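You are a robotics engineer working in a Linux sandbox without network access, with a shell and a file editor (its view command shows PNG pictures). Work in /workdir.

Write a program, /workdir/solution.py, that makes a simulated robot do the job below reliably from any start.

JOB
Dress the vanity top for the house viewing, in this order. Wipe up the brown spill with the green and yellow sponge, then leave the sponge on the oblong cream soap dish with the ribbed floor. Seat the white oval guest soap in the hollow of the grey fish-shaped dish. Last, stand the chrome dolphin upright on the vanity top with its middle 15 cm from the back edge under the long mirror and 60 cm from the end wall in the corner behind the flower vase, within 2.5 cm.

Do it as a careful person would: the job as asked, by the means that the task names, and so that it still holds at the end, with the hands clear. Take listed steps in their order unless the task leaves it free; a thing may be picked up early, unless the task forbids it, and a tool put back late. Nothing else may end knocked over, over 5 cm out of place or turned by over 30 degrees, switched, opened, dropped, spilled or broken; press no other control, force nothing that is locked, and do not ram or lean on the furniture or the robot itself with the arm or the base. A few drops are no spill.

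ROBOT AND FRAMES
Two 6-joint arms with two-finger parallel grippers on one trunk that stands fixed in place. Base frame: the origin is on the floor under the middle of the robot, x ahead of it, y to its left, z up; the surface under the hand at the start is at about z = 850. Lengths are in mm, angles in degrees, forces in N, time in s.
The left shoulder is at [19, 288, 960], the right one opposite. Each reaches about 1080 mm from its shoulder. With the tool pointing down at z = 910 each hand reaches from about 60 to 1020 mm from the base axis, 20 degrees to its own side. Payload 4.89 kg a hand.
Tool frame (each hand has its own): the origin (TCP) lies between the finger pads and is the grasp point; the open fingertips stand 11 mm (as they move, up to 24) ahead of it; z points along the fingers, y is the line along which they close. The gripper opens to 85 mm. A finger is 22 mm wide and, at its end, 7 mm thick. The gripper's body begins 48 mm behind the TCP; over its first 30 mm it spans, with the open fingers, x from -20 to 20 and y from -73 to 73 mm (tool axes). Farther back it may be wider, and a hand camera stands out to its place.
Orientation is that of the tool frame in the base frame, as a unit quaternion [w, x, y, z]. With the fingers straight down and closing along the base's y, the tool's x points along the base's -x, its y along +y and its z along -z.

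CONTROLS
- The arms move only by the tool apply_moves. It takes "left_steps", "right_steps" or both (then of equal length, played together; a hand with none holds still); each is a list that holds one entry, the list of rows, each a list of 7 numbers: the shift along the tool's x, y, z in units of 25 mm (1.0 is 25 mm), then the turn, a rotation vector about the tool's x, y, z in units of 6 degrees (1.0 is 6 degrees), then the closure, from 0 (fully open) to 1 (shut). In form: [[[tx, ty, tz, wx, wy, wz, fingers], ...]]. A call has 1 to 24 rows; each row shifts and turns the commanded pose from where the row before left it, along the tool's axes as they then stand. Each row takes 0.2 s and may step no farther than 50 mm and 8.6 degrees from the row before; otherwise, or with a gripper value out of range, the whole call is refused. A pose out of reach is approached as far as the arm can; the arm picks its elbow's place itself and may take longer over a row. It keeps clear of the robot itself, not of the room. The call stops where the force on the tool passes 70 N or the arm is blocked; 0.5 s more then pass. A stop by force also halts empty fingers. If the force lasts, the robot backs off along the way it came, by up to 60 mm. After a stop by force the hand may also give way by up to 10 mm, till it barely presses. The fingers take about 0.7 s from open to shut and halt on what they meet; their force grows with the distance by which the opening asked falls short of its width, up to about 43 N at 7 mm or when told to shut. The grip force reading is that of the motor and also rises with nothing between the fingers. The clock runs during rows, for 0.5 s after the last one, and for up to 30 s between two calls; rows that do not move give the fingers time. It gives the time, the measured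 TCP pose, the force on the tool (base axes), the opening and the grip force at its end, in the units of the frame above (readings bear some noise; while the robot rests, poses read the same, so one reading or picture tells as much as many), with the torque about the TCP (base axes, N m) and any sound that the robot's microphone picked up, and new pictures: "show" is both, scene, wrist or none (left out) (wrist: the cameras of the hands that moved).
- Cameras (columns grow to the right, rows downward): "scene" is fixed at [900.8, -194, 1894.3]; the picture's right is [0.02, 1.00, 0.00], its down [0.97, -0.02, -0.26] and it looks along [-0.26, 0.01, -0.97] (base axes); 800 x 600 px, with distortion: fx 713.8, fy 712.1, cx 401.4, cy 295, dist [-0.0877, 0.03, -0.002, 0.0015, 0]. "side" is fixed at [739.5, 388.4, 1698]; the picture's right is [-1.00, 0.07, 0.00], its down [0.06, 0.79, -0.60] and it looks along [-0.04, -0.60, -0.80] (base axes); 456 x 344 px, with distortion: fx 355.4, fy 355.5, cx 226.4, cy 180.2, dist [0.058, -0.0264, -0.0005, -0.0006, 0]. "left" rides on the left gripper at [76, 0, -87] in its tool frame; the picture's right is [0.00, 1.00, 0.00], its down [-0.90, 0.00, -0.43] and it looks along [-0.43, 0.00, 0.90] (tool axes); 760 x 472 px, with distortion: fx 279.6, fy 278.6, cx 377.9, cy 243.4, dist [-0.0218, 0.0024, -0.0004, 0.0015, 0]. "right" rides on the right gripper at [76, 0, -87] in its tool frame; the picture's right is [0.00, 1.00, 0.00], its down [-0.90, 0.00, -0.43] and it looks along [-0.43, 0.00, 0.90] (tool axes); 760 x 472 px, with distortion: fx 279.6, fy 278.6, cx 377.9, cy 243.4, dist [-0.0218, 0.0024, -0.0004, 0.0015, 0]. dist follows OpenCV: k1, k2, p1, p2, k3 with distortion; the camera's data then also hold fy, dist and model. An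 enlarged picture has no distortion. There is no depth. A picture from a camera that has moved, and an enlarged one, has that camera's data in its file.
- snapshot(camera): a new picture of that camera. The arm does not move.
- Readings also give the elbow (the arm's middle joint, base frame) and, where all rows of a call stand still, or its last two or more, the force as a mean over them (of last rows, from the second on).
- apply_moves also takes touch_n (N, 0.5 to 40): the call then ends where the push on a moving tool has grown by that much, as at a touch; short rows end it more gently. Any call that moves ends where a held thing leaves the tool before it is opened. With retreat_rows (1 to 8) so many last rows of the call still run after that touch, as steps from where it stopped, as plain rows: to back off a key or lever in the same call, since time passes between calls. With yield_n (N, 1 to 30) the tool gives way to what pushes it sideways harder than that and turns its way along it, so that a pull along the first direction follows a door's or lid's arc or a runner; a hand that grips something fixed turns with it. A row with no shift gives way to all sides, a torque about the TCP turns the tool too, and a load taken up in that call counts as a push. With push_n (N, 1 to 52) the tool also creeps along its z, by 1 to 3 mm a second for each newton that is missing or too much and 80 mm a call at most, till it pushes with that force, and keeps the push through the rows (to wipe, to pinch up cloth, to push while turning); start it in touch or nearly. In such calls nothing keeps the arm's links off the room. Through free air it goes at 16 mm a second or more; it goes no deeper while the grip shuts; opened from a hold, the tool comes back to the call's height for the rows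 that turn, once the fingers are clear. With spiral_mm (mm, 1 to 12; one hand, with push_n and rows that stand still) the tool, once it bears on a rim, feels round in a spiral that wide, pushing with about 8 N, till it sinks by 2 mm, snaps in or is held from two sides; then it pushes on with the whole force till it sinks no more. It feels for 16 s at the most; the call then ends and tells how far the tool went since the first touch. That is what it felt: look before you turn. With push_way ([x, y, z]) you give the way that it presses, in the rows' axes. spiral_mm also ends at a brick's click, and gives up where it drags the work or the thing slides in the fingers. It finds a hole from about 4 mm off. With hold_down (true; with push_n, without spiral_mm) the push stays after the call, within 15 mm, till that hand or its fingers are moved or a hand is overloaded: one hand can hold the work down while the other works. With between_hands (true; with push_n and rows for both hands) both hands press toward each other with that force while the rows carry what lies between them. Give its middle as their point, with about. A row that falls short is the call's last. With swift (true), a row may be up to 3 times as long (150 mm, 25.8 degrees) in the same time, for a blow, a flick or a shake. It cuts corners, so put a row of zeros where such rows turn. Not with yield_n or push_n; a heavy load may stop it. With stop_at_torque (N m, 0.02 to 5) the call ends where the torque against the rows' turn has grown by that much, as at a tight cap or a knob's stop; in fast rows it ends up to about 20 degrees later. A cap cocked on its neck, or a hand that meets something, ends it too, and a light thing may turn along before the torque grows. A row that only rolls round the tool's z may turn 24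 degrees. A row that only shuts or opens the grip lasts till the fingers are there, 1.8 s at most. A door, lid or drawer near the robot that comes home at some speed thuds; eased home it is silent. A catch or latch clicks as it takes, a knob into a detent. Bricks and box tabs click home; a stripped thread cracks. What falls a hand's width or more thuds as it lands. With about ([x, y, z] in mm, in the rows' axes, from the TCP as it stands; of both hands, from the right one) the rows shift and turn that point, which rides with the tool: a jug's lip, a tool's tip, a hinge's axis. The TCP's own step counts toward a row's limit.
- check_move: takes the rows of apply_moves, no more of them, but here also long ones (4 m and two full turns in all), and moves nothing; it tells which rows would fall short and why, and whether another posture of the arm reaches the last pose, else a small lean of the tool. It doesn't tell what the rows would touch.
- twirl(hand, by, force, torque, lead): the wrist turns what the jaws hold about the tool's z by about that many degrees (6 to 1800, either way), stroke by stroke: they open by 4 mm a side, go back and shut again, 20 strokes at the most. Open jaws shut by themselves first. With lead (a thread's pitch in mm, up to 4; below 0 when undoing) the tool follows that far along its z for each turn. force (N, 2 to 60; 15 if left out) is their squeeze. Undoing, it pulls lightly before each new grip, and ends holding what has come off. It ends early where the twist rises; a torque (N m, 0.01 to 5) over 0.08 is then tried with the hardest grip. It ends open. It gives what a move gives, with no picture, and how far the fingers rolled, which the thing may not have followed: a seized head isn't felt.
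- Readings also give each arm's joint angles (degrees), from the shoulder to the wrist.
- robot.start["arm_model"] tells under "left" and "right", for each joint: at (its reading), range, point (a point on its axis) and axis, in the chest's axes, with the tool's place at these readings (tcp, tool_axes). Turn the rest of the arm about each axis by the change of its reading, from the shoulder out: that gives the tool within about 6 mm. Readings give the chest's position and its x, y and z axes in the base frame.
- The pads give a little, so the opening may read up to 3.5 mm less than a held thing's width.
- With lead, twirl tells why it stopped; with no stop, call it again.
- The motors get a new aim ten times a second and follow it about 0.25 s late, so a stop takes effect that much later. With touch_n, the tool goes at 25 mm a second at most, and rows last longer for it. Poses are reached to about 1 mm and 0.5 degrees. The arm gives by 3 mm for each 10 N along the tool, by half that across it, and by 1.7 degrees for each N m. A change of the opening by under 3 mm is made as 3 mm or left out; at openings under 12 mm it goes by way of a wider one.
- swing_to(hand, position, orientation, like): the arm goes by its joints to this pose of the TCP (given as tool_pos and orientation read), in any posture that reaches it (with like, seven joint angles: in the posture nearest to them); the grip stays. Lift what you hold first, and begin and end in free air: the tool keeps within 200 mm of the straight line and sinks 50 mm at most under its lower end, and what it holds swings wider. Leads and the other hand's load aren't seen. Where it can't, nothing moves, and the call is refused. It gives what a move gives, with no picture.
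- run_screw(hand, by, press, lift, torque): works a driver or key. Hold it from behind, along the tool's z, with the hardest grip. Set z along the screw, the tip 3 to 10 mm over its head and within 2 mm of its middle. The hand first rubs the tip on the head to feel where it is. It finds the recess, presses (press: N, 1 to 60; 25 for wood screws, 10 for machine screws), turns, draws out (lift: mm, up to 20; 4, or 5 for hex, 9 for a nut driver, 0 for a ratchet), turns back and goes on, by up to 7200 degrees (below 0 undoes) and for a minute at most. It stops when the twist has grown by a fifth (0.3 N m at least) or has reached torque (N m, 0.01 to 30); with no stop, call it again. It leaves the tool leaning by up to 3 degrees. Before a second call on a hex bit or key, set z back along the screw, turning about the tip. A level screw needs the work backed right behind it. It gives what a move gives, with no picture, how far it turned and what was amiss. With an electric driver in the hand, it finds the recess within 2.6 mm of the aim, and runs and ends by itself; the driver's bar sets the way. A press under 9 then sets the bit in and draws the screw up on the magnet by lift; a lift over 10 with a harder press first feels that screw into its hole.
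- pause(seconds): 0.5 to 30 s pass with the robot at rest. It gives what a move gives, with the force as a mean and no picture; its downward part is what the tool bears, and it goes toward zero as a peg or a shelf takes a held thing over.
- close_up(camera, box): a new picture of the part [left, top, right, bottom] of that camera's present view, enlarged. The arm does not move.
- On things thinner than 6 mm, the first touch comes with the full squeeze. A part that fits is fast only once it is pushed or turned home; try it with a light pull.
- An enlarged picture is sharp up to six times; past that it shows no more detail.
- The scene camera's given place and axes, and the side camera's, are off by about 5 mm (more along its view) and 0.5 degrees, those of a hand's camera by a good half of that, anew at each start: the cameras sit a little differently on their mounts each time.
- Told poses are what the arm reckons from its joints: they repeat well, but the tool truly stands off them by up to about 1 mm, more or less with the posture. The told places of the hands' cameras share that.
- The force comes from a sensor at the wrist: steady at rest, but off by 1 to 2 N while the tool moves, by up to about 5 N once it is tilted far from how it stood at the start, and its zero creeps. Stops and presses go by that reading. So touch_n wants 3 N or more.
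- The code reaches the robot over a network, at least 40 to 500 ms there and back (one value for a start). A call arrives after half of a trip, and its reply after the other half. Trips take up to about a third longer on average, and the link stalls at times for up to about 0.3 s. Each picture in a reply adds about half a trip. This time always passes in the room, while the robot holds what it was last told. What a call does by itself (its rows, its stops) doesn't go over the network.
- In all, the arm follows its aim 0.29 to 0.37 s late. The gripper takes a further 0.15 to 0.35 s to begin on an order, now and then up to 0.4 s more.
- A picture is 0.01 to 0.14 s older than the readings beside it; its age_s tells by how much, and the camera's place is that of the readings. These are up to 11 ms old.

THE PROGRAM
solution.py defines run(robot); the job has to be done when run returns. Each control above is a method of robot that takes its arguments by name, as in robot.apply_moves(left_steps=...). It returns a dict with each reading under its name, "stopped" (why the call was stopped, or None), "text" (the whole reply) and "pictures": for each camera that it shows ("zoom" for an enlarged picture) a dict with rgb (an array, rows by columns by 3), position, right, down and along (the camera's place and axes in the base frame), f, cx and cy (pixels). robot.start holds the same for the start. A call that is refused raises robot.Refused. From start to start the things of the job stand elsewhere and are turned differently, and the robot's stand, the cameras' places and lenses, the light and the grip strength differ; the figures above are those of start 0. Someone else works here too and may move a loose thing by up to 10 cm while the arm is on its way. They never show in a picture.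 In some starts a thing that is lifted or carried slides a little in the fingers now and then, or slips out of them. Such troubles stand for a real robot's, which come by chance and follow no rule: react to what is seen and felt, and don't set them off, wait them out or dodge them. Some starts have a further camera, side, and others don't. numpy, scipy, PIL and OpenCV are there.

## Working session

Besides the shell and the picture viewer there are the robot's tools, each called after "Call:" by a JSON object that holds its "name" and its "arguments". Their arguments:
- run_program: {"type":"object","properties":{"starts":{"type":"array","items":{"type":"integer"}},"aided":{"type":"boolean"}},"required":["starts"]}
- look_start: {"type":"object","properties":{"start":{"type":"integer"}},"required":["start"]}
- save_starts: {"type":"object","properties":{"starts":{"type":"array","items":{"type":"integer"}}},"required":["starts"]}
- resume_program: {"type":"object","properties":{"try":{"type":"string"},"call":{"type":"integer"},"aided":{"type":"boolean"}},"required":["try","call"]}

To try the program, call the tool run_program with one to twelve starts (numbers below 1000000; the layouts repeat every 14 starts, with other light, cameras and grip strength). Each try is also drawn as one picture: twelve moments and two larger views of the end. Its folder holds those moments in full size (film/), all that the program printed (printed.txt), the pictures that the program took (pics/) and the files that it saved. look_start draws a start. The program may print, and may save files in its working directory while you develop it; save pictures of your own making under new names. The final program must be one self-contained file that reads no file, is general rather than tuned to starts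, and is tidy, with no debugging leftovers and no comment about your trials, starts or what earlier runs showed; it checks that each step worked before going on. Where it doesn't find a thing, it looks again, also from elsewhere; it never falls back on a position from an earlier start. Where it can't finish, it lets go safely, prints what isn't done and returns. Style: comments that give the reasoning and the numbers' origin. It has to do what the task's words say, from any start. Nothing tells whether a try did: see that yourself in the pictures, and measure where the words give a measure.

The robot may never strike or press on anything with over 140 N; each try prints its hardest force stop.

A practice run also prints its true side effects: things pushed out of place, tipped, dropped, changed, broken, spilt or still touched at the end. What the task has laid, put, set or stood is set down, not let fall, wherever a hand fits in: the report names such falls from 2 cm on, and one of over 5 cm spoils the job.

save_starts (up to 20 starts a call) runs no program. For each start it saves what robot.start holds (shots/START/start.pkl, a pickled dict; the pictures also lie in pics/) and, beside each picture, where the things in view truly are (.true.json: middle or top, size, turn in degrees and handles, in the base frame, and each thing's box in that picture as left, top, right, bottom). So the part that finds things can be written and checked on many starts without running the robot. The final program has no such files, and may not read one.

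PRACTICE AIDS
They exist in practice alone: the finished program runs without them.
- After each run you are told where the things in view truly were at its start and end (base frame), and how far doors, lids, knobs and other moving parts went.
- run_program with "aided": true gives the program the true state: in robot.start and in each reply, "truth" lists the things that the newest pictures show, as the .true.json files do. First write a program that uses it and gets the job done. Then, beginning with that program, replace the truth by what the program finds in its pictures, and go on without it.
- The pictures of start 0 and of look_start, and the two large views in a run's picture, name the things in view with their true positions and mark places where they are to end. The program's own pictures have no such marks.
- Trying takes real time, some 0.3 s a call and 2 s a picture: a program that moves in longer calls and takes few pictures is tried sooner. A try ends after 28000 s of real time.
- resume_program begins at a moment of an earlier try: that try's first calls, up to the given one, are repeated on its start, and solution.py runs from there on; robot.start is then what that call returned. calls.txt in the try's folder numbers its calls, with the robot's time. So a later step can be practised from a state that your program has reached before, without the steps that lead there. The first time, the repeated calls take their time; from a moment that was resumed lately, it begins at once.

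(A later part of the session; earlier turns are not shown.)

```bash
cd /workdir; ls -la . src dev; cat src/a_head.py src/b_see.py
```

```text
.:
total 68
drwxr-xr-x  8 agent agent  4096 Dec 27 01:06 .
drwxr-xr-x 22 root  root   4096 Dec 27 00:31 ..
drwxr-xr-x  2 agent agent  4096 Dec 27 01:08 dev
drwxr-xr-x  2 agent agent  4096 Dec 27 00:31 pics
drwxr-xr-x 19 agent agent  4096 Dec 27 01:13 runs
drwxr-xr-x 22 agent agent  4096 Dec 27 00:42 shots
-rw-r--r--  1 agent agent 34968 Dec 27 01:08 solution.py
drwxr-xr-x  2 agent agent  4096 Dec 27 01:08 src
drwxr-xr-x  3 agent agent  4096 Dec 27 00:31 start0

dev:
total 18576
drwxr-xr-x 2 agent agent    4096 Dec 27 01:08 .
drwxr-xr-x 8 agent agent    4096 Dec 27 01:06 ..
-rw-r--r-- 1 agent agent 1737530 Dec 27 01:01 a.png
-rw-r--r-- 1 agent agent    2467 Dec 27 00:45 base.py
-rw-r--r-- 1 agent agent    1743 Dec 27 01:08 fake.py
-rw-r--r-- 1 agent agent    2534 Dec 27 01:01 kin.py
-rw-r--r-- 1 agent agent 2660197 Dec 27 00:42 m0.png
-rw-r--r-- 1 agent agent 2759576 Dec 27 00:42 m12.png
-rw-r--r-- 1 agent agent  937056 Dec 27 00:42 m18.png
-rw-r--r-- 1 agent agent     464 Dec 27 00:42 m2.py
-rw-r--r-- 1 agent agent 2768803 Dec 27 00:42 m6.png
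-rw-r--r-- 1 agent agent 3034554 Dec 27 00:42 m_left.png
-rw-r--r-- 1 agent agent 2877122 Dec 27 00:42 m_right.png
-rw-r--r-- 1 agent agent 2203159 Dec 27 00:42 m_side.png
-rw-r--r-- 1 agent agent     854 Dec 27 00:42 montage.py
-rw-r--r-- 1 agent agent    1198 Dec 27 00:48 rect.py

src:
total 52
drwxr-xr-x 2 agent agent  4096 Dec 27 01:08 .
drwxr-xr-x 8 agent agent  4096 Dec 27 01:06 ..
-rw-r--r-- 1 agent agent  3197 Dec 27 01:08 a_head.py
-rw-r--r-- 1 agent agent  1227 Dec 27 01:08 b_see.py
-rw-r--r-- 1 agent agent 10248 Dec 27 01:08 c_room.py
-rw-r--r-- 1 agent agent 10590 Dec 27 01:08 d_plan.py
-rw-r--r-- 1 agent agent  6356 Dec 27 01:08 e_job.py
-rw-r--r-- 1 agent agent  3350 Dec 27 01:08 z_aided.py
"""Dress the vanity top: wipe the spill, put sponge and soap on their dishes, stand the dolphin.

Lengths are in mm and angles in degrees, in the robot's base frame.
A *spot* is [x, y, z, yaw] of a thing: the middle of its underside and the way of its long axis.
A *pose* is [x, y, z, yaw, roll, pitch] of a tool: 0, 0, 0 points straight down with the camera
toward the robot, and pitch turns about the line along which the fingers close.
"""
import itertools
from dataclasses import dataclass

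import cv2
import numpy as np
from scipy.spatial.transform import Rotation

TOP = 850.0                                    # height of the vanity top
DEPTH = 450.0                                  # of the top, from back edge to front edge
FROM_BACK, FROM_END = 150.0, 600.0             # where the dolphin's middle is to stand
SPONGE, SOAP, DOLPHIN = "sponge", "guest soap", "dolphin"
RIBBED, FISH = "ribbed dish", "fish dish"
DISH_OF = {SPONGE: RIBBED, SOAP: FISH}

# The things' sizes, measured in rectified close-ups: length, width, height, corner radius.
SIZE = {SPONGE: (95, 65, 32, 9), SOAP: (64, 46, 33, 23), DOLPHIN: (139, 64, 136, 30),
        RIBBED: (125, 89, 24, 25), FISH: (134, 91, 29, 45)}
# How far above the top a thing rests in its dish. The sponge is wider than the ribbed floor and
# lies on the sloping walls.
SEAT = {SPONGE: 12.0, SOAP: 4.0}


class Mishap(Exception):
    """A step did not go as planned; the step is begun again from a fresh look."""


# ------------------------------------------------------------------------------------ geometry

def wrap(angle, period=360.0):
    return (angle + period / 2) % period - period / 2


def heading(yaw):
    yaw = np.radians(yaw)
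    return np.stack([np.cos(yaw), np.sin(yaw)], -1)


def length(vectors):
    return np.linalg.norm(vectors, axis=-1)


def unit(vectors):
    return vectors / np.maximum(length(vectors), 1e-9)[..., None]


def combinations(*choices):
    return np.array(list(itertools.product(*choices)), float)


def turned(points, yaw):
    """Points (2D or 3D) turned about the vertical."""
    cos, sin = np.cos(np.radians(yaw)), np.sin(np.radians(yaw))
    out = np.array(points, float)
    out[..., 0], out[..., 1] = (cos * out[..., 0] - sin * out[..., 1],
                                sin * out[..., 0] + cos * out[..., 1])
    return out


def placed(points, spot):
    """Points given in a thing's own axes, for the thing standing at this spot."""
    return turned(points, spot[3]) + spot[:3]


DOWN = np.diag([-1.0, 1.0, -1.0])


def tool_axes(poses):
    return Rotation.from_euler("ZXY", poses[..., 3:] * [1, 1, -1], degrees=True).as_matrix() @ DOWN


def raised(poses, by):
    return poses + [0, 0, by, 0, 0, 0]


def effort(a, b):
    """How long the move between two poses is; a degree takes as long as 4 mm."""
    return np.maximum(length((b - a)[..., :3]), 4 * length((b - a)[..., 3:]))


def sampled(corners, step):
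    """The poses along a path, at most `step` apart by effort, without the first one."""
    legs = [np.linspace(a, b, int(effort(a, b) / step) + 2)[1:]
            for a, b in zip(corners, corners[1:]) if effort(a, b) > 0.1]
    return np.vstack(legs or [corners[-1]])


# -------------------------------------------------------------------------------------- seeing

def behind_balls(eye, points, centres, radii):
    """Whether the sight line from the eye to each point passes through one of the balls."""
    to_ball = centres - eye
    far = length(to_ball) > radii + 15                     # leaves out the camera's own housing
    edge = np.sqrt(1 - (radii[far] / length(to_ball[far])) ** 2)
    return (unit(points - eye) @ unit(to_ball[far]).T > edge).any(-1)


def rounded(long, wide, corner, count=48):
    """Evenly spaced points round an oblong with rounded corners."""
    angle = np.arange(0.5, 361)
    ring = heading(angle) * corner + np.sign(heading(angle)) * (long / 2 - corner, wide / 2 - corner)
    run = np.r_[0, np.cumsum(length(np.diff(ring, axis=0)))]
    at = np.linspace(0, run[-1], count, endpoint=False)
    return np.c_[np.interp(at, run, ring[:, 0]), np.interp(at, run, ring[:, 1])]


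def marks(name, spot):
    """Points round a thing that must be in view for it to be found."""
    long, wide, high, corner = SIZE[name]
    ring = rounded(long + 12, wide + 12, corner, 16)
    return placed(np.r_[np.c_[ring, np.full(16, high)], np.c_[ring, np.zeros(16)]], spot)
```

```bash
cd /workdir; cat src/c_room.py src/d_plan.py
```

```text
# ------------------------------------------------------------------------ what must not be hit

# Each thing as upright blocks in its own axes: middle along it, half length, half width, foot,
# top and corner radius. The dolphin (nose toward +x) is its foot, its tail and its body. The
# fish's tail is given at both ends, so that it need not be told from the head.
BLOCKS = {name: [(0, long / 2, wide / 2, 0, high, corner)]
          for name, (long, wide, high, corner) in SIZE.items()}
BLOCKS[DOLPHIN] = [(-12, 58, 32, 0, 20, 28), (-52, 18, 30, 0, 90, 10), (10, 60, 22, 62, 136, 18)]
BLOCKS[FISH].append((0, 91, 20, 0, 29, 4))


class Room:
    """What is known of the vanity: its walls, the things on it and the spill."""

    def __init__(self):
        self.spots = {}
        self.spill = np.zeros((0, 2))
        self.yaw = 0.0                 # the way from the robot squarely to the mirror
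        self.back = self.end = None    # how far the back edge lies that way, the end wall to its right

    def from_walls(self, points):
        """Distances of points from the back edge and from the end wall."""
        ahead, left = np.moveaxis(turned(points[..., :2], -self.yaw), -1, 0)
        return self.back - ahead, self.end + left

    def at(self, from_back, from_end):
        return turned([self.back - from_back, from_end - self.end], self.yaw)

    def on_top(self, points, margin):
        """Whether points lie this far inside the vanity top."""
        from_back = self.from_walls(points)[0]
        return (from_back > margin) & (from_back < DEPTH - margin)

    def distance(self, points, names):
        """Distance of points from the nearest of these things (below 0 inside)."""
        nearest = np.full(points.shape[:-1], np.inf)
        for name in names:
            spot = self.spots[name]
            x, y, z = np.moveaxis(turned(points - spot[:3], -spot[3]), -1, 0)
            for middle, long, wide, foot, top, corner in BLOCKS[name]:
                flat = np.hypot(np.maximum(abs(x - middle) - long + corner, 0),
                                np.maximum(abs(y) - wide + corner, 0)) - corner
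                over = np.maximum(foot - z, z - top)
                outside = np.hypot(np.maximum(flat, 0), np.maximum(over, 0))
                nearest = np.minimum(nearest, outside + np.minimum(np.maximum(flat, over), 0))
        return nearest

    def clearance(self, centres, radii, spare=()):
        """The least gap between each set of balls and the walls, the vase and the things."""
        gap = self.distance(centres, [name for name in self.spots if name not in spare])
        if self.back is not None:
            from_back, from_end = self.from_walls(centres)
            height = centres[..., 2] - TOP
            # Above the 170 mm splashback the mirror's frame and a power point stand out.
            wall = np.minimum(from_back, from_end) - np.where(height > 140, 25, 5)
            # The corner belongs to the vase, and from 400 mm up to its flowers as well.
            corner = np.hypot(np.maximum(from_back - 170, 0), np.maximum(from_end - 190, 0))
            gap = np.minimum(gap, np.minimum(wall, corner - np.where(height > 400, 170, 90)))
        return (gap - radii).min(-1)


def hand_balls(gap):
    """The hand as balls (x, y, z, radius in tool axes), from pictures of it at three openings."""
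    tip = np.interp(gap, [38, 59, 85], [24, 20, 12])
    finger = [(x, gap / 2 + 6, tip - back, 8) for x in (-4, 4) for back in (7, 20, 32)]
    finger += [(0, gap / 2 + 17, tip - 48, 16), (0, gap / 4 + 38, -62, 16), (0, 54, -82, 17),
               (0, 16, -70, 25)]
    column = [(0, 0, z, 41) for z in range(-115, -276, -40)]
    fittings = [(81, 0, -99, 21), (52, 0, -115, 10), (-42, 0, -101, 22)]    # camera, stalk, box
    return np.array(finger + [(x, -y, z, r) for x, y, z, r in finger] + column + fittings)


# The things that are carried, as balls in their own axes.
BALLS = {SPONGE: [(x, y, 16, 17) for x in (-34, -11, 11, 34) for y in (-19, 0, 19)],
         SOAP: [(x, y, 17, 17) for x, y in ((-16, 0), (16, 0), (0, -8), (0, 8))],
         DOLPHIN: [(x, y, 12, 12) for x in (-60, -40, -12, 16, 34) for y in (-21, 21)]
         + [(-50, 0, 55, 20), (-25, 0, 105, 30), (15, 0, 105, 28), (52, 0, 116, 18)]}


@dataclass
class Grasp:
    """How a thing sits in the hand."""
    name: str
    yaw: float            # the tool's yaw less the thing's
    pitch: float          # the tool's pitch while the thing is level
    point: np.ndarray     # the TCP in the thing's axes
    width: float          # of the thing between the fingers, unsqueezed

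    def in_tool(self, points):
        return (points - self.point) @ tool_axes(np.array([0, 0, 0, self.yaw, 0, self.pitch]))

    def balls(self):
        balls = np.array(BALLS[self.name], float)
        return np.c_[self.in_tool(balls[:, :3]), balls[:, 3]]

    def poses(self, spots, roll=0.0, pitch=0.0):
        """Tool poses that put the thing at these spots, tipped by roll and pitch."""
        spots = np.atleast_2d(spots)
        poses = np.zeros((len(spots), 6))
        poses[:, 3], poses[:, 4], poses[:, 5] = spots[:, 3] + self.yaw, roll, self.pitch + pitch
        poses[:, :3] = spots[:, :3] - tool_axes(poses) @ self.in_tool(np.zeros(3))
        return poses

    def spot(self, pose):
        """Where the thing is with the tool at this pose."""
        return np.r_[pose[:3] + tool_axes(pose) @ self.in_tool(np.zeros(3)), pose[3] - self.yaw]


# ------------------------------------------------------------------------------------- the arm

class Arm:
    """One arm: its geometry, its latest readings and its plain moves."""

    def __init__(self, robot, side):
        self.robot, self.side, self.reply = robot, side, robot.start
        self.closure, self.grasp, self.held_gap = 0.0, None, None
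        # Joints 2, 3 and 4 turn in one upright plane; the wrist stands off to its side.
        model = robot.start["arm_model"][side]
        point, across = np.array(model["point"]), np.array(model["axis"][1])
        roll_axis = np.array(model["axis"][6])
        self.base = point[0] + robot.start["chest position"]
        self.upper, self.fore = length(np.cross([point[3] - point[1], point[4] - point[3]], across))
        self.offset = (point[5] - point[0]) @ across
        self.link = length(np.cross(point[6] - point[5], roll_axis))
        self.tool = abs((model["tcp"] - point[5]) @ roll_axis)
        self.roll_limit = model["range"][6][1] - 8

    def reading(self, name):
        return self.reply[f"{self.side}_{name}"]

    @property
    def gap(self):
        return self.reading("finger_gap")

    @property
    def axes(self):
        return Rotation.from_quat(np.roll(self.reading("orientation"), -1)).as_matrix()

    @property
    def pose(self):
        angles = Rotation.from_matrix(self.axes @ DOWN).as_euler("ZXY", degrees=True) * [1, 1, -1]
        return self.unwound(np.r_[self.reading("tool_pos"), angles][None])[0]

    def wrist(self, poses):
        """The wrist's middle, the forearm's end, the way the arm points and the last joint."""
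        axes = tool_axes(poses)
        wrist = poses[:, :3] - self.tool * axes[:, :, 2]
        x, y, _ = (wrist - self.base).T
        way = np.degrees(np.arctan2(y, x) - np.arcsin(np.clip(self.offset / np.hypot(x, y), -1, 1)))
        across = np.c_[heading(way + 90), 0 * way]
        link = unit(np.cross(axes[:, :, 2], across))
        roll = np.degrees(np.arctan2((axes[:, :, 1] * link).sum(1), -(axes[:, :, 0] * link).sum(1)))
        roll = way - poses[:, 3] + wrap(roll - way + poses[:, 3])
        bend = wrist - self.link * link
        return wrist, bend, bend - self.offset * across, roll

    def unwound(self, poses):
        """The same poses, with whole turns of yaw taken out so that the last joint is in range."""
        poses = poses.copy()
        poses[:, 3] += 360 * np.round(self.wrist(poses)[3] / 360)
        return poses

    def slack(self, poses):
        """By how much the arm could stretch farther at these poses (below 0: out of reach)."""
        _, _, forearm, roll = self.wrist(poses)
        slack = self.upper + self.fore - length(forearm - self.base)
        return np.where(abs(roll) > self.roll_limit, -99.0, slack)

    def balls(self, poses, gap, grasp):
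        """Hand, wrist and load as balls: centres for each pose, and radii."""
        local = np.vstack([hand_balls(gap)] + ([grasp.balls()] if grasp else []))
        centres = poses[:, None, :3] + local[:, :3] @ tool_axes(poses).transpose(0, 2, 1)
        wrist, bend, forearm, _ = self.wrist(poses)
        links = [wrist + share * (bend - wrist) for share in (0.6, 1.2)]
        links += [bend + share * (forearm - bend) for share in (0.4, 0.8, 1.2)]
        links += [forearm + back * unit(self.base - forearm) for back in (70, 140)]
        return (np.concatenate([np.stack(links, 1), centres], 1),
                np.r_[[48.0] * len(links), local[:, 3]])

    def send(self, rows, **options):
        self.reply = self.robot.apply_moves(**{f"{self.side}_steps": [rows]}, **options)
        return self.reply["stopped"]

    def follow(self, corners, step=32.0, **options):
        """Goes through these poses by `step` mm a row. Returns why it was stopped, or None."""
        poses = sampled([self.pose, *corners], step)
        for first in range(0, len(poses), 24):
            here, axes, rows = self.pose[:3], self.axes, []
            for pose in poses[first:first + 24]:
                new_axes = tool_axes(pose)
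                turn = Rotation.from_matrix(axes.T @ new_axes).as_rotvec(degrees=True)
                shift = axes.T @ (pose[:3] - here)
                if length(shift) > 50 or length(turn) > 8.6:
                    return "the arm fell behind its path"
                rows.append([*map(float, shift / 25), *map(float, turn / 6), self.closure])
                here, axes = pose[:3], new_axes
            if self.send(rows, **options):
                return self.reply["stopped"]
        return None

    def set_gap(self, gap):
        """Drives the fingers toward this opening and waits for them."""
        self.closure = float(np.clip(1 - gap / 85, 0, 1))
        self.send([[0.0] * 6 + [self.closure]])


# ------------------------------------------------------------------------------------ planning

@dataclass(frozen=True)
class Handling:
    """How one kind of thing is gripped, carried and set down."""
    height: float       # of the TCP over the thing's underside
    squeeze: float      # the opening asked for while it is held
    hover: float        # how high it is lifted; low, so that it comes to no harm if it slips
    sides: tuple        # ways to grip it: tool yaw less the thing's, width there, cost
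    shifts: tuple       # of the grip along the thing
    tip: float          # how far it may be tipped when it is let go


HANDLING = {
    # By the upper two thirds, so that the fingertips stay off the top while it wipes and above
    # the rim when it lies in the dish. 42 mm squeeze it with about 6 N.
    SPONGE: Handling(35, 42, 38, ((0, 65, 0), (180, 65, 0)), (0, -12, 12), 20),
    # The fingertips end 9 mm under its widest girth. End to end it is held less surely.
    SOAP: Handling(29, 0, 42, ((0, 46, 0), (180, 46, 0), (90, 64, 60), (270, 64, 60)), (0,), 12),
    # By the thickest part of the body, which is above the foot's middle, so that it hangs upright.
    DOLPHIN: Handling(112, 0, 20, ((0, 37, 0), (180, 37, 0)), (0,), 0),
}
NO_WAY = 1e4            # the cost of a pose that is out of reach or would hit something


def opening(grasp):
    """The opening with which the fingers come down round a thing."""
    return min(85.0, grasp.width + (40 if grasp.name == DOLPHIN else 24))


def clearance(room, arm, poses, gap, grasp=None, spare=()):
    """The least gap that hand, wrist and load leave at each pose."""
    centres, radii = arm.balls(poses, gap, grasp)
    own = len(radii) - (len(BALLS[grasp.name]) if grasp else 0)
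    # The top's height is known exactly, so a gap there counts thrice. The load may touch it.
    over_top = 3 * (centres[:, :own, 2] - radii[:own] - TOP).min(1)
    return np.minimum(room.clearance(centres, radii, spare), over_top)


def strain(room, arm, poses, rise, gap, grasp=None, spare=()):
    """The cost of coming straight down to each pose from `rise` above it."""
    slack = np.minimum(arm.slack(poses), arm.slack(raised(poses, rise)))
    cost = np.where(slack < 4, NO_WAY, np.maximum(15 - slack, 0))
    within = cost < NO_WAY
    if within.any():
        least = np.min([clearance(room, arm, raised(poses[within], up), gap, grasp, spare)
                        for up in (0, rise / 2, rise)], 0)
        cost[within] += np.where(least < -3, NO_WAY, 0.5 * np.maximum(14 - least, 0) ** 2)
    return cost


def rise_for(grasp):
    """How far above the grip the open fingertips pass 12 mm over the thing."""
    return SIZE[grasp.name][2] - grasp.point[2] + 32


def plan_release(room, arm, grasp, target):
    """The best pose for setting the held thing down at the target spot, and its cost."""
    name, tip = grasp.name, HANDLING[grasp.name].tip
    if name == DOLPHIN:                       # may face any way, but best as it stood
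        turns, costs = np.arange(-180, 180, 15), 0.3 * abs(np.arange(-180, 180, 15))
    else:                                     # lies along its dish, either way round
        turns = np.add.outer([0, 180], [0, -6, 6]).ravel()
        costs = 3 * abs(wrap(turns, 180))
    tips = np.arange(-tip, tip + 1, 4)
    index, roll, pitch = combinations(range(len(turns)), tips, tips[abs(tips) <= 8]).T
    index = index.astype(int)
    poses = arm.unwound(grasp.poses(target + np.outer(turns[index], [0, 0, 0, 1]), roll, pitch))
    cost = costs[index] + 4 * abs(roll) + 5 * abs(pitch)
    cost += strain(room, arm, poses, HANDLING[name].hover, grasp.width + 8, grasp,
                   (name, DISH_OF.get(name)))
    return poses[cost.argmin()], cost.min()


def plan_wipe(room, arm, grasp, spill):
    """The ends of the stroke that rubs most of the spill and touches nothing, and its cost."""
    middle = (spill.min(0) + spill.max(0)) / 2
    spill = spill[::len(spill) // 80 + 1]
    along = np.arange(-60, 61, 10)
    best = None, NO_WAY
    for yaw, way in itertools.product(range(0, 360, 20), (90, 0)):
        for aside in (0, -10, 10, -20, 20):
            places = middle + aside * heading(yaw + way + 90) + np.outer(along, heading(yaw + way))
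            spots = np.c_[places, np.full((len(along), 2), (TOP, yaw))]
            poses = grasp.poses(spots)
            poses[:, 3] = arm.unwound(poses)[len(along) // 2, 3]
            if arm.slack(raised(poses, 20)).max() < 8:
                break
            free = ((arm.slack(raised(poses, 20)) > 8) & room.on_top(places, 35)
                    & (clearance(room, arm, poses, 46, grasp, (SPONGE,)) > 9))
            runs = np.split(np.arange(len(along)), np.flatnonzero(~free))
            run = max((run[free[run]] for run in runs), key=len)
            if len(run) < 4:
                continue
            # A bit of the spill is done once 40 mm of the sponge's inner part have passed over it.
            under = abs(turned(spill[:, None] - places[run], -yaw)) < (42, 24)
            rubbed = np.minimum(under.all(2).sum(1) / 4, 1)
            cost = (300 * (1 - rubbed.mean()) + 3 * (len(along) - len(run)) + 0.3 * abs(aside)
                    + 0.05 * abs(poses[0, 3] - arm.pose[3]))
            if cost < best[1]:
                best = poses[run[[0, -1]]], cost
    return best


def plan_grasp(room, arms, name, target, spill=()):
    """The arm and grasp that serve best for picking the thing up and for all that follows."""
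    how, spot = HANDLING[name], room.spots[name]
    spare = (name, DISH_OF[name]) if spot[2] > TOP + 1 else (name,)
    options = []
    for arm, (yaw, width, cost), shift in itertools.product(arms, how.sides, how.shifts):
        for pitch in range(-40, 41, 10):
            # Leaning fingers reach less deep, so the TCP goes lower and their tips stay central.
            lean = np.radians(pitch)
            point = np.r_[shift, 0, how.height] - np.r_[14 * np.sin(lean) * heading(yaw),
                                                        14 * (1 - np.cos(lean))]
            grasp = Grasp(name, yaw, pitch, point, width)
            pose = arm.unwound(grasp.poses(spot))
            total = (cost + 1.5 * abs(shift) + 0.03 * pitch ** 2
                     + 0.03 * effort(arm.pose, pose[0])
                     + strain(room, arm, pose, rise_for(grasp), opening(grasp), spare=spare)[0])
            options.append((total, arm, grasp))
    best, least = None, NO_WAY
    for cost, arm, grasp in sorted(options, key=lambda option: option[0]):
        if cost < least:
            cost += plan_release(room, arm, grasp, target)[1]
        if cost < least and len(spill):
            # A first stroke that is fair will do; what it leaves gets a stroke of its own.
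            cost += max(plan_wipe(room, arm, grasp, spill)[1] - 60, 0)
        if cost < least:
            best, least = (arm, grasp), cost
    if best is None:
        raise Mishap(f"no grip on the {name} is clear and in reach")
    return best


def plan_route(room, arm, goal, spare=()):
    """The corners of a short clear path to the goal, or None. A load is kept low."""
    start = arm.pose
    spare = (*spare, arm.grasp.name) if arm.grasp else spare

    def lifted(pose, level):                  # up and a little back, which keeps it in reach
        up = max(level - pose[2], 0)
        return pose + np.r_[0.4 * up * unit(arm.base[:2] - pose[:2]), up, 0, 0, 0]

    options = []
    for up in (0, 25, 60, 110, 170):
        level = min(start[2], goal[2]) + up
        first, last = lifted(start, level), lifted(goal, level)
        paths = [[start, first, last, goal]]
        for x, y, share in combinations(range(-180, 181, 60), range(-180, 181, 90), (0, 0.5, 1)):
            via = (first + last) / 2 + [x, y, 0, 0, 0, 0]
            via[2:] = np.r_[max(first[2], last[2]), (first + share * (last - first))[3:]]
            paths.append([start, first, via, last, goal])
        for path in paths:
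            cost = effort(np.array(path[:-1]), np.array(path[1:])).sum() + 20 * len(path)
            options.append((cost + (10 * up if arm.grasp else 0), path))
    ends = np.array([start, goal])
    at_ends = clearance(room, arm, ends, arm.gap, arm.grasp, spare)
    least_slack = min(3, arm.slack(ends).min() - 1)
    for _, path in sorted(options, key=lambda option: option[0]):
        poses = sampled(path, 12)
        if arm.slack(poses).min() < least_slack:
            continue
        # 10 mm all the way, save close to an end that has less itself.
        wanted = np.minimum(10, (at_ends - 1 + 0.1 * effort(poses[:, None], ends)).min(1))
        if (clearance(room, arm, poses, arm.gap, arm.grasp, spare) >= wanted).all():
            return path[1:]
    return None


CAMERA = np.array([76.0, 0.0, -87.0])                            # on the hand, in tool axes
CAMERA_AXES = np.array([[0, 1, 0], [-0.9, 0, -0.43], [-0.43, 0, 0.9]])    # right, down, along


def plan_view(room, arm, points, near, subject=None):
    """Poses close to `near` from which the hand's camera looks down on the points, best first."""
    if arm.grasp:                             # a load stays low and level
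        rises, pitches = (0, 20), (arm.grasp.pitch,)
    else:
        rises, pitches = (50, 90, 140), (near[5], near[5] / 2, 0, -15, 15)
    steps = range(-160, 161, 40)
    x, y, up, turn, pitch = combinations(steps, steps, rises, (0, -45, 45, -90, 90), pitches).T
    poses = np.c_[near[:3] + np.c_[x, y, up], near[3] + turn, 0 * x, pitch]
    poses = poses[arm.slack(poses) > 6]
    axes = tool_axes(poses)
    local = (points - poses[:, None, :3]) @ axes
    right, down, along = np.moveaxis((local - CAMERA) @ CAMERA_AXES.T, -1, 0)
    balls = np.vstack([hand_balls(arm.gap)] + ([arm.grasp.balls()] if arm.grasp else []))
    seen = ((abs(right) < 1.2 * along) & (abs(down) < 0.8 * along)
            & ~behind_balls(CAMERA, local, balls[:, :3], balls[:, 3] + 2))
    eyes = poses[:, :3] + axes @ CAMERA
    if DOLPHIN in room.spots and subject != DOLPHIN:         # the only thing tall enough to hide one
        for share in (0.15, 0.3, 0.45):
            seen &= room.distance(points + share * (eyes[:, None] - points), [DOLPHIN]) > 4
    sight = unit(eyes - points.mean(0))
    cost = (400 * (1 - seen.mean(1)) + 250 * (1 - sight[:, 2]) + 0.15 * effort(poses, near)
            + 0.05 * effort(poses, arm.pose))
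    poses = poses[cost.argsort()[:300]]
    spare = (arm.grasp.name,) if arm.grasp else ()
    return poses[clearance(room, arm, poses, arm.gap, arm.grasp, spare) > 12]
```

```bash
cd /workdir; cat src/e_job.py src/z_aided.py; cat dev/base.py dev/rect.py dev/montage.py
```

```text
# ------------------------------------------------------------------------------------- the job

class Job:
    def __init__(self, robot):
        self.robot, self.room = robot, Room()
        self.left, self.right = self.arms = Arm(robot, "left"), Arm(robot, "right")
        self.wiped = False

    # --- moving

    def go(self, arm, goal, spare=()):
        """Moves through free air, and checks that hand and load have arrived."""
        path = plan_route(self.room, arm, goal, spare)
        if path is None:
            raise Mishap(f"the {arm.side} hand has no clear way")
        why = arm.follow(path, step=22 if arm.grasp else 32)
        self.check_hold(arm)
        if why or effort(arm.pose, goal) > 10:
            raise Mishap(f"the {arm.side} hand did not arrive: {why}")

    def check_hold(self, arm):
        pass

    def park(self, arm):
        """High over the floor on the arm's own side: out of the other arm's way and out of view."""
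        goal = np.array([480, arm.base[1] * 1.1, 1180, 0, 0, 0])
        if effort(arm.pose, goal) > 20:
            self.go(arm, goal)

    def view(self, arm, points, near, subject=None):
        """Takes a picture of the points from a good place close to the pose `near`."""
        for pose in plan_view(self.room, arm, points, near, subject)[:6]:
            if plan_route(self.room, arm, pose):
                self.go(arm, pose)
                return self.picture(arm)
        raise Mishap(f"the {arm.side} hand finds no place to look from")

    def picture(self, arm):
        return self.robot.snapshot(camera=arm.side)

    def target(self, name):
        room = self.room
        if name == DOLPHIN:
            return np.r_[room.at(FROM_BACK, FROM_END), TOP, room.spots[DOLPHIN][3]]
        return raised_spot(room.spots[DISH_OF[name]], SEAT[name])

    def pick(self, name, spill=()):
        room = self.room
        for _ in range(4):
            arm, grasp = plan_grasp(room, self.arms, name, self.target(name), spill)
            print("grasp", arm.side, grasp)
            self.park(self.left if arm is self.right else self.right)
            arm.closure = 1 - opening(grasp) / 85
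            near = arm.unwound(grasp.poses(room.spots[name]))[0]
            if self.follow_up(self.view(arm, marks(name, room.spots[name]), raised(near, 30), name), name) > 15:
                continue
            pose = arm.unwound(grasp.poses(room.spots[name]))[0]
            self.go(arm, raised(pose, rise_for(grasp)), (name,))
            if self.follow_up(self.picture(arm), name) < 6:
                break
        else:
            raise Mishap(f"the {name} does not keep still")
        arm.follow([pose], step=10, touch_n=5)
        if effort(arm.pose, pose) > 5:
            raise Mishap(f"the fingers met something on the way down to the {name}")
        arm.set_gap(HANDLING[name].squeeze)
        print("gripped", arm.gap, arm.reading("finger_force"))
        arm.grasp = grasp
        why = arm.follow([raised(pose, HANDLING[name].hover)], step=10)
        print("lifted", why, arm.gap, arm.reading("finger_force"))
        if why:
            raise Mishap(why)
        return arm

    def wipe(self, arm):
        room = self.room
        for _ in range(3):
            ends, cost = plan_wipe(room, arm, arm.grasp, room.spill)
            print("wipe", np.round(ends), cost)
            if effort(arm.pose, ends[1]) < effort(arm.pose, ends[0]):
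                ends = ends[::-1]
            self.go(arm, raised(ends[0], 18))
            arm.follow([raised(ends[0], -12)], step=10, touch_n=3)
            ends[:, 2] = arm.pose[2]
            print("touch", arm.pose)
            why = arm.follow([ends[1], ends[0]] * 2, step=22, push_n=6, push_way=list(map(float, -arm.axes[2])))
            print("wiped", why, arm.pose, arm.gap, arm.reading("finger_force"), arm.reading("contact_force"))
            arm.follow([raised(arm.pose, 40)], step=15)
            ring = np.c_[room.spill.mean(0) + 45 * heading(np.arange(0, 360, 20)), np.full(18, TOP)]
            self.view(arm, ring, arm.pose)
            self.wiped = True
            break

    def put(self, arm):
        room, grasp = self.room, arm.grasp
        name, dish, hover = grasp.name, DISH_OF.get(grasp.name), HANDLING[grasp.name].hover
        for _ in range(3):
            pose, cost = plan_release(room, arm, grasp, self.target(name))
            print("release", np.round(pose), cost)
            if cost >= NO_WAY:
                raise Mishap(f"with this grip the {name} cannot be put in its place")
            above = raised(pose, hover - SEAT.get(name, 0) + 0.5 * abs(pose[4]))
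            if dish is None or self.follow_up(self.view(arm, marks(dish, room.spots[dish]), above, dish), dish) < 4:
                break
        self.go(arm, above, (dish,))
        self.picture(arm)
        why = arm.follow([raised(pose, -12)], step=10, touch_n=3.5)
        print("down", why and why[:60], np.round(arm.pose - pose, 1), arm.gap, arm.reading("finger_force"), arm.reading("contact_force"))
        room.spots[name] = grasp.spot(arm.pose)
        arm.set_gap(grasp.width + (30 if name == DOLPHIN else 9))
        arm.grasp = None
        arm.follow([raised(arm.pose, rise_for(grasp))], step=12)
        self.follow_up(self.view(arm, marks(name, room.spots[name]), arm.pose, name), name)

    def deliver(self, name):
        for _ in range(3):
            try:
                arm = self.pick(name, self.room.spill if not self.wiped else ())
                if not self.wiped:
                    self.wipe(arm)
                self.put(arm)
                return
            except Mishap as mishap:
                print("MISHAP", mishap, [a.reply["text"] for a in self.arms if a.grasp])
                for arm in self.arms:
                    if arm.grasp:
                        self.picture(arm)
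                        self.robot.snapshot(camera="scene")
                        arm.set_gap(85)
                        arm.follow([raised(arm.pose, 60)])
                        arm.grasp = None
                self.follow_up(self.robot.snapshot(camera="scene"), name)


def raised_spot(spot, by):
    return spot + [0, 0, by, 0]


def run(robot):
    job = Job(robot)
    job.survey()
    for name in (SPONGE, SOAP, DOLPHIN):
        job.deliver(name)
    for arm in job.arms:
        job.park(arm)

# ---- development harness
import pickle
NAMES = {"sponge": SPONGE, "guest soap": SOAP, "chrome dolphin": DOLPHIN, "soap dish": RIBBED, "spa dish": FISH}
def true_spots(things):
    out = {}
    for t in things:
        n = NAMES.get(t["name"])
        if n == SPONGE:
            k = np.array(t["corners"]); e = max([k[1]-k[0]+k[2]-k[3], k[2]-k[1]+k[3]-k[0]], key=lambda v: np.hypot(*v[:2]))
            out[n] = np.r_[t["centre"][:2], t["centre"][2]-16, np.degrees(np.arctan2(e[1], e[0]))]
        elif n == FISH: out[n] = np.r_[t["top"][:2], t["top"][2]-4, t["yaw"]]
        elif n: out[n] = np.r_[t["centre"][:2], t["foot_top_z"][0], t["yaw"]]
    return out

class Recorder:
    def __init__(s, robot):
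        s.robot, s.start, s.Refused, s.log, s.known = robot, robot.start, robot.Refused, [], {}
        s.note("start", {}, robot.start)
    def note(s, name, kw, r):
        r2 = dict(r)
        r2["pictures"] = {c: {**p, "rgb": cv2.imencode(".png", np.ascontiguousarray(p["rgb"]))[1]} for c, p in (r.get("pictures") or {}).items()}
        s.log.append((name, kw, r2))
        for n, spot in true_spots(r.get("truth") or []).items():
            if n in s.known and length(spot[:3]-s.known[n][:3]) > 4:
                print("   [truth] call", len(s.log)-1, n, np.round(s.known[n]), "->", np.round(spot))
            s.known[n] = spot
    def __getattr__(s, name):
        def call(**kw):
            r = getattr(s.robot, name)(**kw); s.note(name, kw, r); return r
        return call

def survey(self):
    T = {t["name"]: t for t in self.robot.start["truth"]}
    v = T["vanity top"]["top"]
    self.room.spots = true_spots(self.robot.start["truth"])
    self.room.back, self.room.end = v[0]+250, 850-v[1]
    p = self.robot.start["pictures"]["scene"]
    xs, ys = np.meshgrid(np.arange(v[0]-190, v[0]+200, 2.), np.arange(v[1]-100, v[1]+200, 2.), indexing="ij")
    X = np.stack([xs, ys, 0*xs+TOP], -1)-p["position"]
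    uv = cv2.projectPoints((X @ np.array([p["right"], p["down"], p["along"]]).T).reshape(-1, 3), np.zeros(3), np.zeros(3), np.array([[p["f"], 0, p["cx"]], [0, p["fy"], p["cy"]], [0, 0, 1]]), p["dist"])[0].reshape(*xs.shape, 2).astype(np.float32)
    im = np.log(cv2.remap(np.ascontiguousarray(p["rgb"]), uv[..., 0], uv[..., 1], 1)+5.)
    c = im[..., 0]-im[..., 2]; m = (c-np.median(c) > 0.2) & (self.room.distance(np.stack([xs, ys, 0*xs+TOP], -1), [SPONGE, DOLPHIN]) > 30)
    n, lab, st, _ = cv2.connectedComponentsWithStats(m.astype(np.uint8)); m = lab == 1+st[1:, 4].argmax()
    self.room.spill = np.c_[xs[m], ys[m]]
    print("spill", self.room.spill.mean(0), m.sum()*4)
    self.go(self.left, np.array([540., 110, 1260, 0, 0, 12])); self.go(self.right, np.array([540., -420, 1260, 0, 0, 12]))
    self.picture(self.left); self.picture(self.right)
    self.go(self.right, np.r_[self.room.at(480, 290), 1130, 0, 0, 0]); self.picture(self.right)

def follow_up(self, reply, name):
    T = true_spots(reply["truth"])
    moved = 0
    for n in T:
        d = length((T[n]-self.room.spots[n])[:2])
        if n == name: moved = d
        if not any(a.grasp and a.grasp.name == n for a in self.arms): self.room.spots[n] = T[n]
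    return moved
Job.survey, Job.follow_up = survey, follow_up
_run = run
def run(robot):
    rec = Recorder(robot)
    try: _run(rec)
    finally: pickle.dump(rec.log, open("log.pkl", "wb"))
import numpy as np, cv2, pickle
from scipy.spatial.transform import Rotation as Rot

def quat_R(q): return Rot.from_quat([q[1],q[2],q[3],q[0]]).as_matrix()
def rotv(axis,deg):
    a=np.asarray(axis,float); return Rot.from_rotvec(a/np.linalg.norm(a)*np.radians(deg)).as_matrix()
DOWN=np.diag([-1.,1,-1])
def Rz(d): return rotv([0,0,1],d)
def Ry(d): return rotv([0,1,0],d)
def Rx(d): return rotv([1,0,0],d)

class Bot:
    def __init__(s,robot):
        s.r=robot; s.last=robot.start; s.grip={'left':0.,'right':0.}; s.log=[]
    def pose(s,h): return np.array(s.last[h+'_tool_pos']), quat_R(s.last[h+'_orientation'])
    def rows(s,p0,R0,p1,R1,g,step=40,turn=8):
        rv=Rot.from_matrix(R0.T@R1).as_rotvec()
        n=max(1,int(np.ceil(max(np.linalg.norm(p1-p0)/step,np.degrees(np.linalg.norm(rv))/turn))))
        out=[];R=R0
        for i in range(n):
            out.append([float(v) for v in (*(R.T@(p1-p0)/n/25),*(np.degrees(rv)/n/6),g)])
            R=R@Rot.from_rotvec(rv/n).as_matrix()
        return out
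    def move(s,h,p,R=None,g=None,step=40,**kw):
        p0,R0=s.pose(h)
        if R is None: R=R0
        if g is not None: s.grip[h]=g
        rows=s.rows(p0,R0,np.asarray(p,float),R,s.grip[h],step)
        while rows:
            c,rows=rows[:24],rows[24:]
            s.last=s.r.apply_moves(**{h+'_steps':[c]},**kw)
            if s.last['stopped']: print('STOP',s.last['stopped']); break
        q,Q=s.pose(h)
        print(h,'aim',np.round(p,1),'got',q,'rot err %.2f'%np.degrees(np.linalg.norm(Rot.from_matrix(Q.T@R).as_rotvec())),'F',s.last[h+'_contact_force'],'gap',s.last[h+'_finger_gap'],s.last[h+'_finger_force'],'t',s.last['clock'])
        return s.last
    def snap(s,cam,name):
        r=s.r.snapshot(camera=cam); p=r['pictures'][cam]; s.log.append((name,p)); return p
    def zoom(s,cam,box,name):
        r=s.r.close_up(camera=cam,box=[int(b) for b in box]); p=r['pictures']['zoom']; s.log.append((name,p)); return p
    def save(s): pickle.dump(s.log,open('log.pkl','wb'))

def project(p,X):
    X=np.asarray(X,float)-p['position']
    z=X@p['along']; x=X@p['right']/z; y=X@p['down']/z
    d=p.get('dist')
    if d is not None:
        k1,k2,p1,p2,k3=d; r2=x*x+y*y; f=1+k1*r2+k2*r2*r2+k3*r2**3
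        x,y=x*f+2*p1*x*y+p2*(r2+2*x*x), y*f+p1*(r2+2*y*y)+2*p2*x*y
    return np.stack([p['cx']+p['f']*x,p['cy']+p.get('fy',p['f'])*y],-1)
def truth(d): return {t['name']:t for t in d['truth']} if isinstance(d['truth'],list) else d['truth']
from base import *
from montage import *
def rectify(p,O,U,V,urange,vrange,res):
    u=np.arange(urange[0],urange[1],res); v=np.arange(vrange[0],vrange[1],res)
    X=np.array(O,float)+u[None,:,None]*np.array(U,float)+v[:,None,None]*np.array(V,float)
    m=project(p,X).astype(np.float32)
    return cv2.remap(np.ascontiguousarray(p['rgb']),m[...,0],m[...,1],cv2.INTER_CUBIC)
def grid(im,urange,vrange,res,step=10,lab=2):
    im=im.copy(); ov=im.copy()
    for a in range(int(np.ceil(urange[0]/step))*step,int(urange[1]),step):
        x=int(round((a-urange[0])/res)); cv2.line(ov,(x,0),(x,im.shape[0]),(255,0,0) if a==0 else (0,0,255),1)
        if a%(lab*step)==0: cv2.putText(im,str(a),(x-8,12),0,.4,(255,255,0)); cv2.putText(ov,str(a),(x-8,12),0,.4,(255,255,0))
    for a in range(int(np.ceil(vrange[0]/step))*step,int(vrange[1]),step):
        y=int(round((a-vrange[0])/res)); cv2.line(ov,(0,y),(im.shape[1],y),(255,0,0) if a==0 else (0,0,255),1)
        if a%(lab*step)==0: cv2.putText(im,str(a),(0,y+4),0,.4,(255,255,0)); cv2.putText(ov,str(a),(0,y+4),0,.4,(255,255,0))
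    return cv2.addWeighted(im,.75,ov,.25,0)
def dirv(d): return np.array([np.cos(np.radians(d)),np.sin(np.radians(d)),0])
import pickle, numpy as np, cv2, sys
def load(s): return pickle.load(open(f'/workdir/shots/{s}/start.pkl','rb'))
def montage(ims, cols, path, size=None):
    if size: ims=[cv2.resize(i,size,interpolation=cv2.INTER_AREA) for i in ims]
    h=max(i.shape[0] for i in ims); w=max(i.shape[1] for i in ims)
    rows=(len(ims)+cols-1)//cols
    M=np.zeros((rows*h,cols*w,3),np.uint8)
    for k,i in enumerate(ims):
        M[(k//cols)*h:(k//cols)*h+i.shape[0],(k%cols)*w:(k%cols)*w+i.shape[1]]=i
    cv2.imwrite(path,M[...,::-1])
if __name__=='__main__':
    for g in range(0,20,6):
        ims=[]
        for s in range(g,min(g+6,20)):
            im=np.ascontiguousarray(load(s)['pictures']['scene']['rgb']).copy()
            cv2.putText(im,str(s),(10,30),0,1,(255,0,0),2)
            ims.append(im)
        montage(ims,3,f'/workdir/dev/m{g}.png',(667,500))
```

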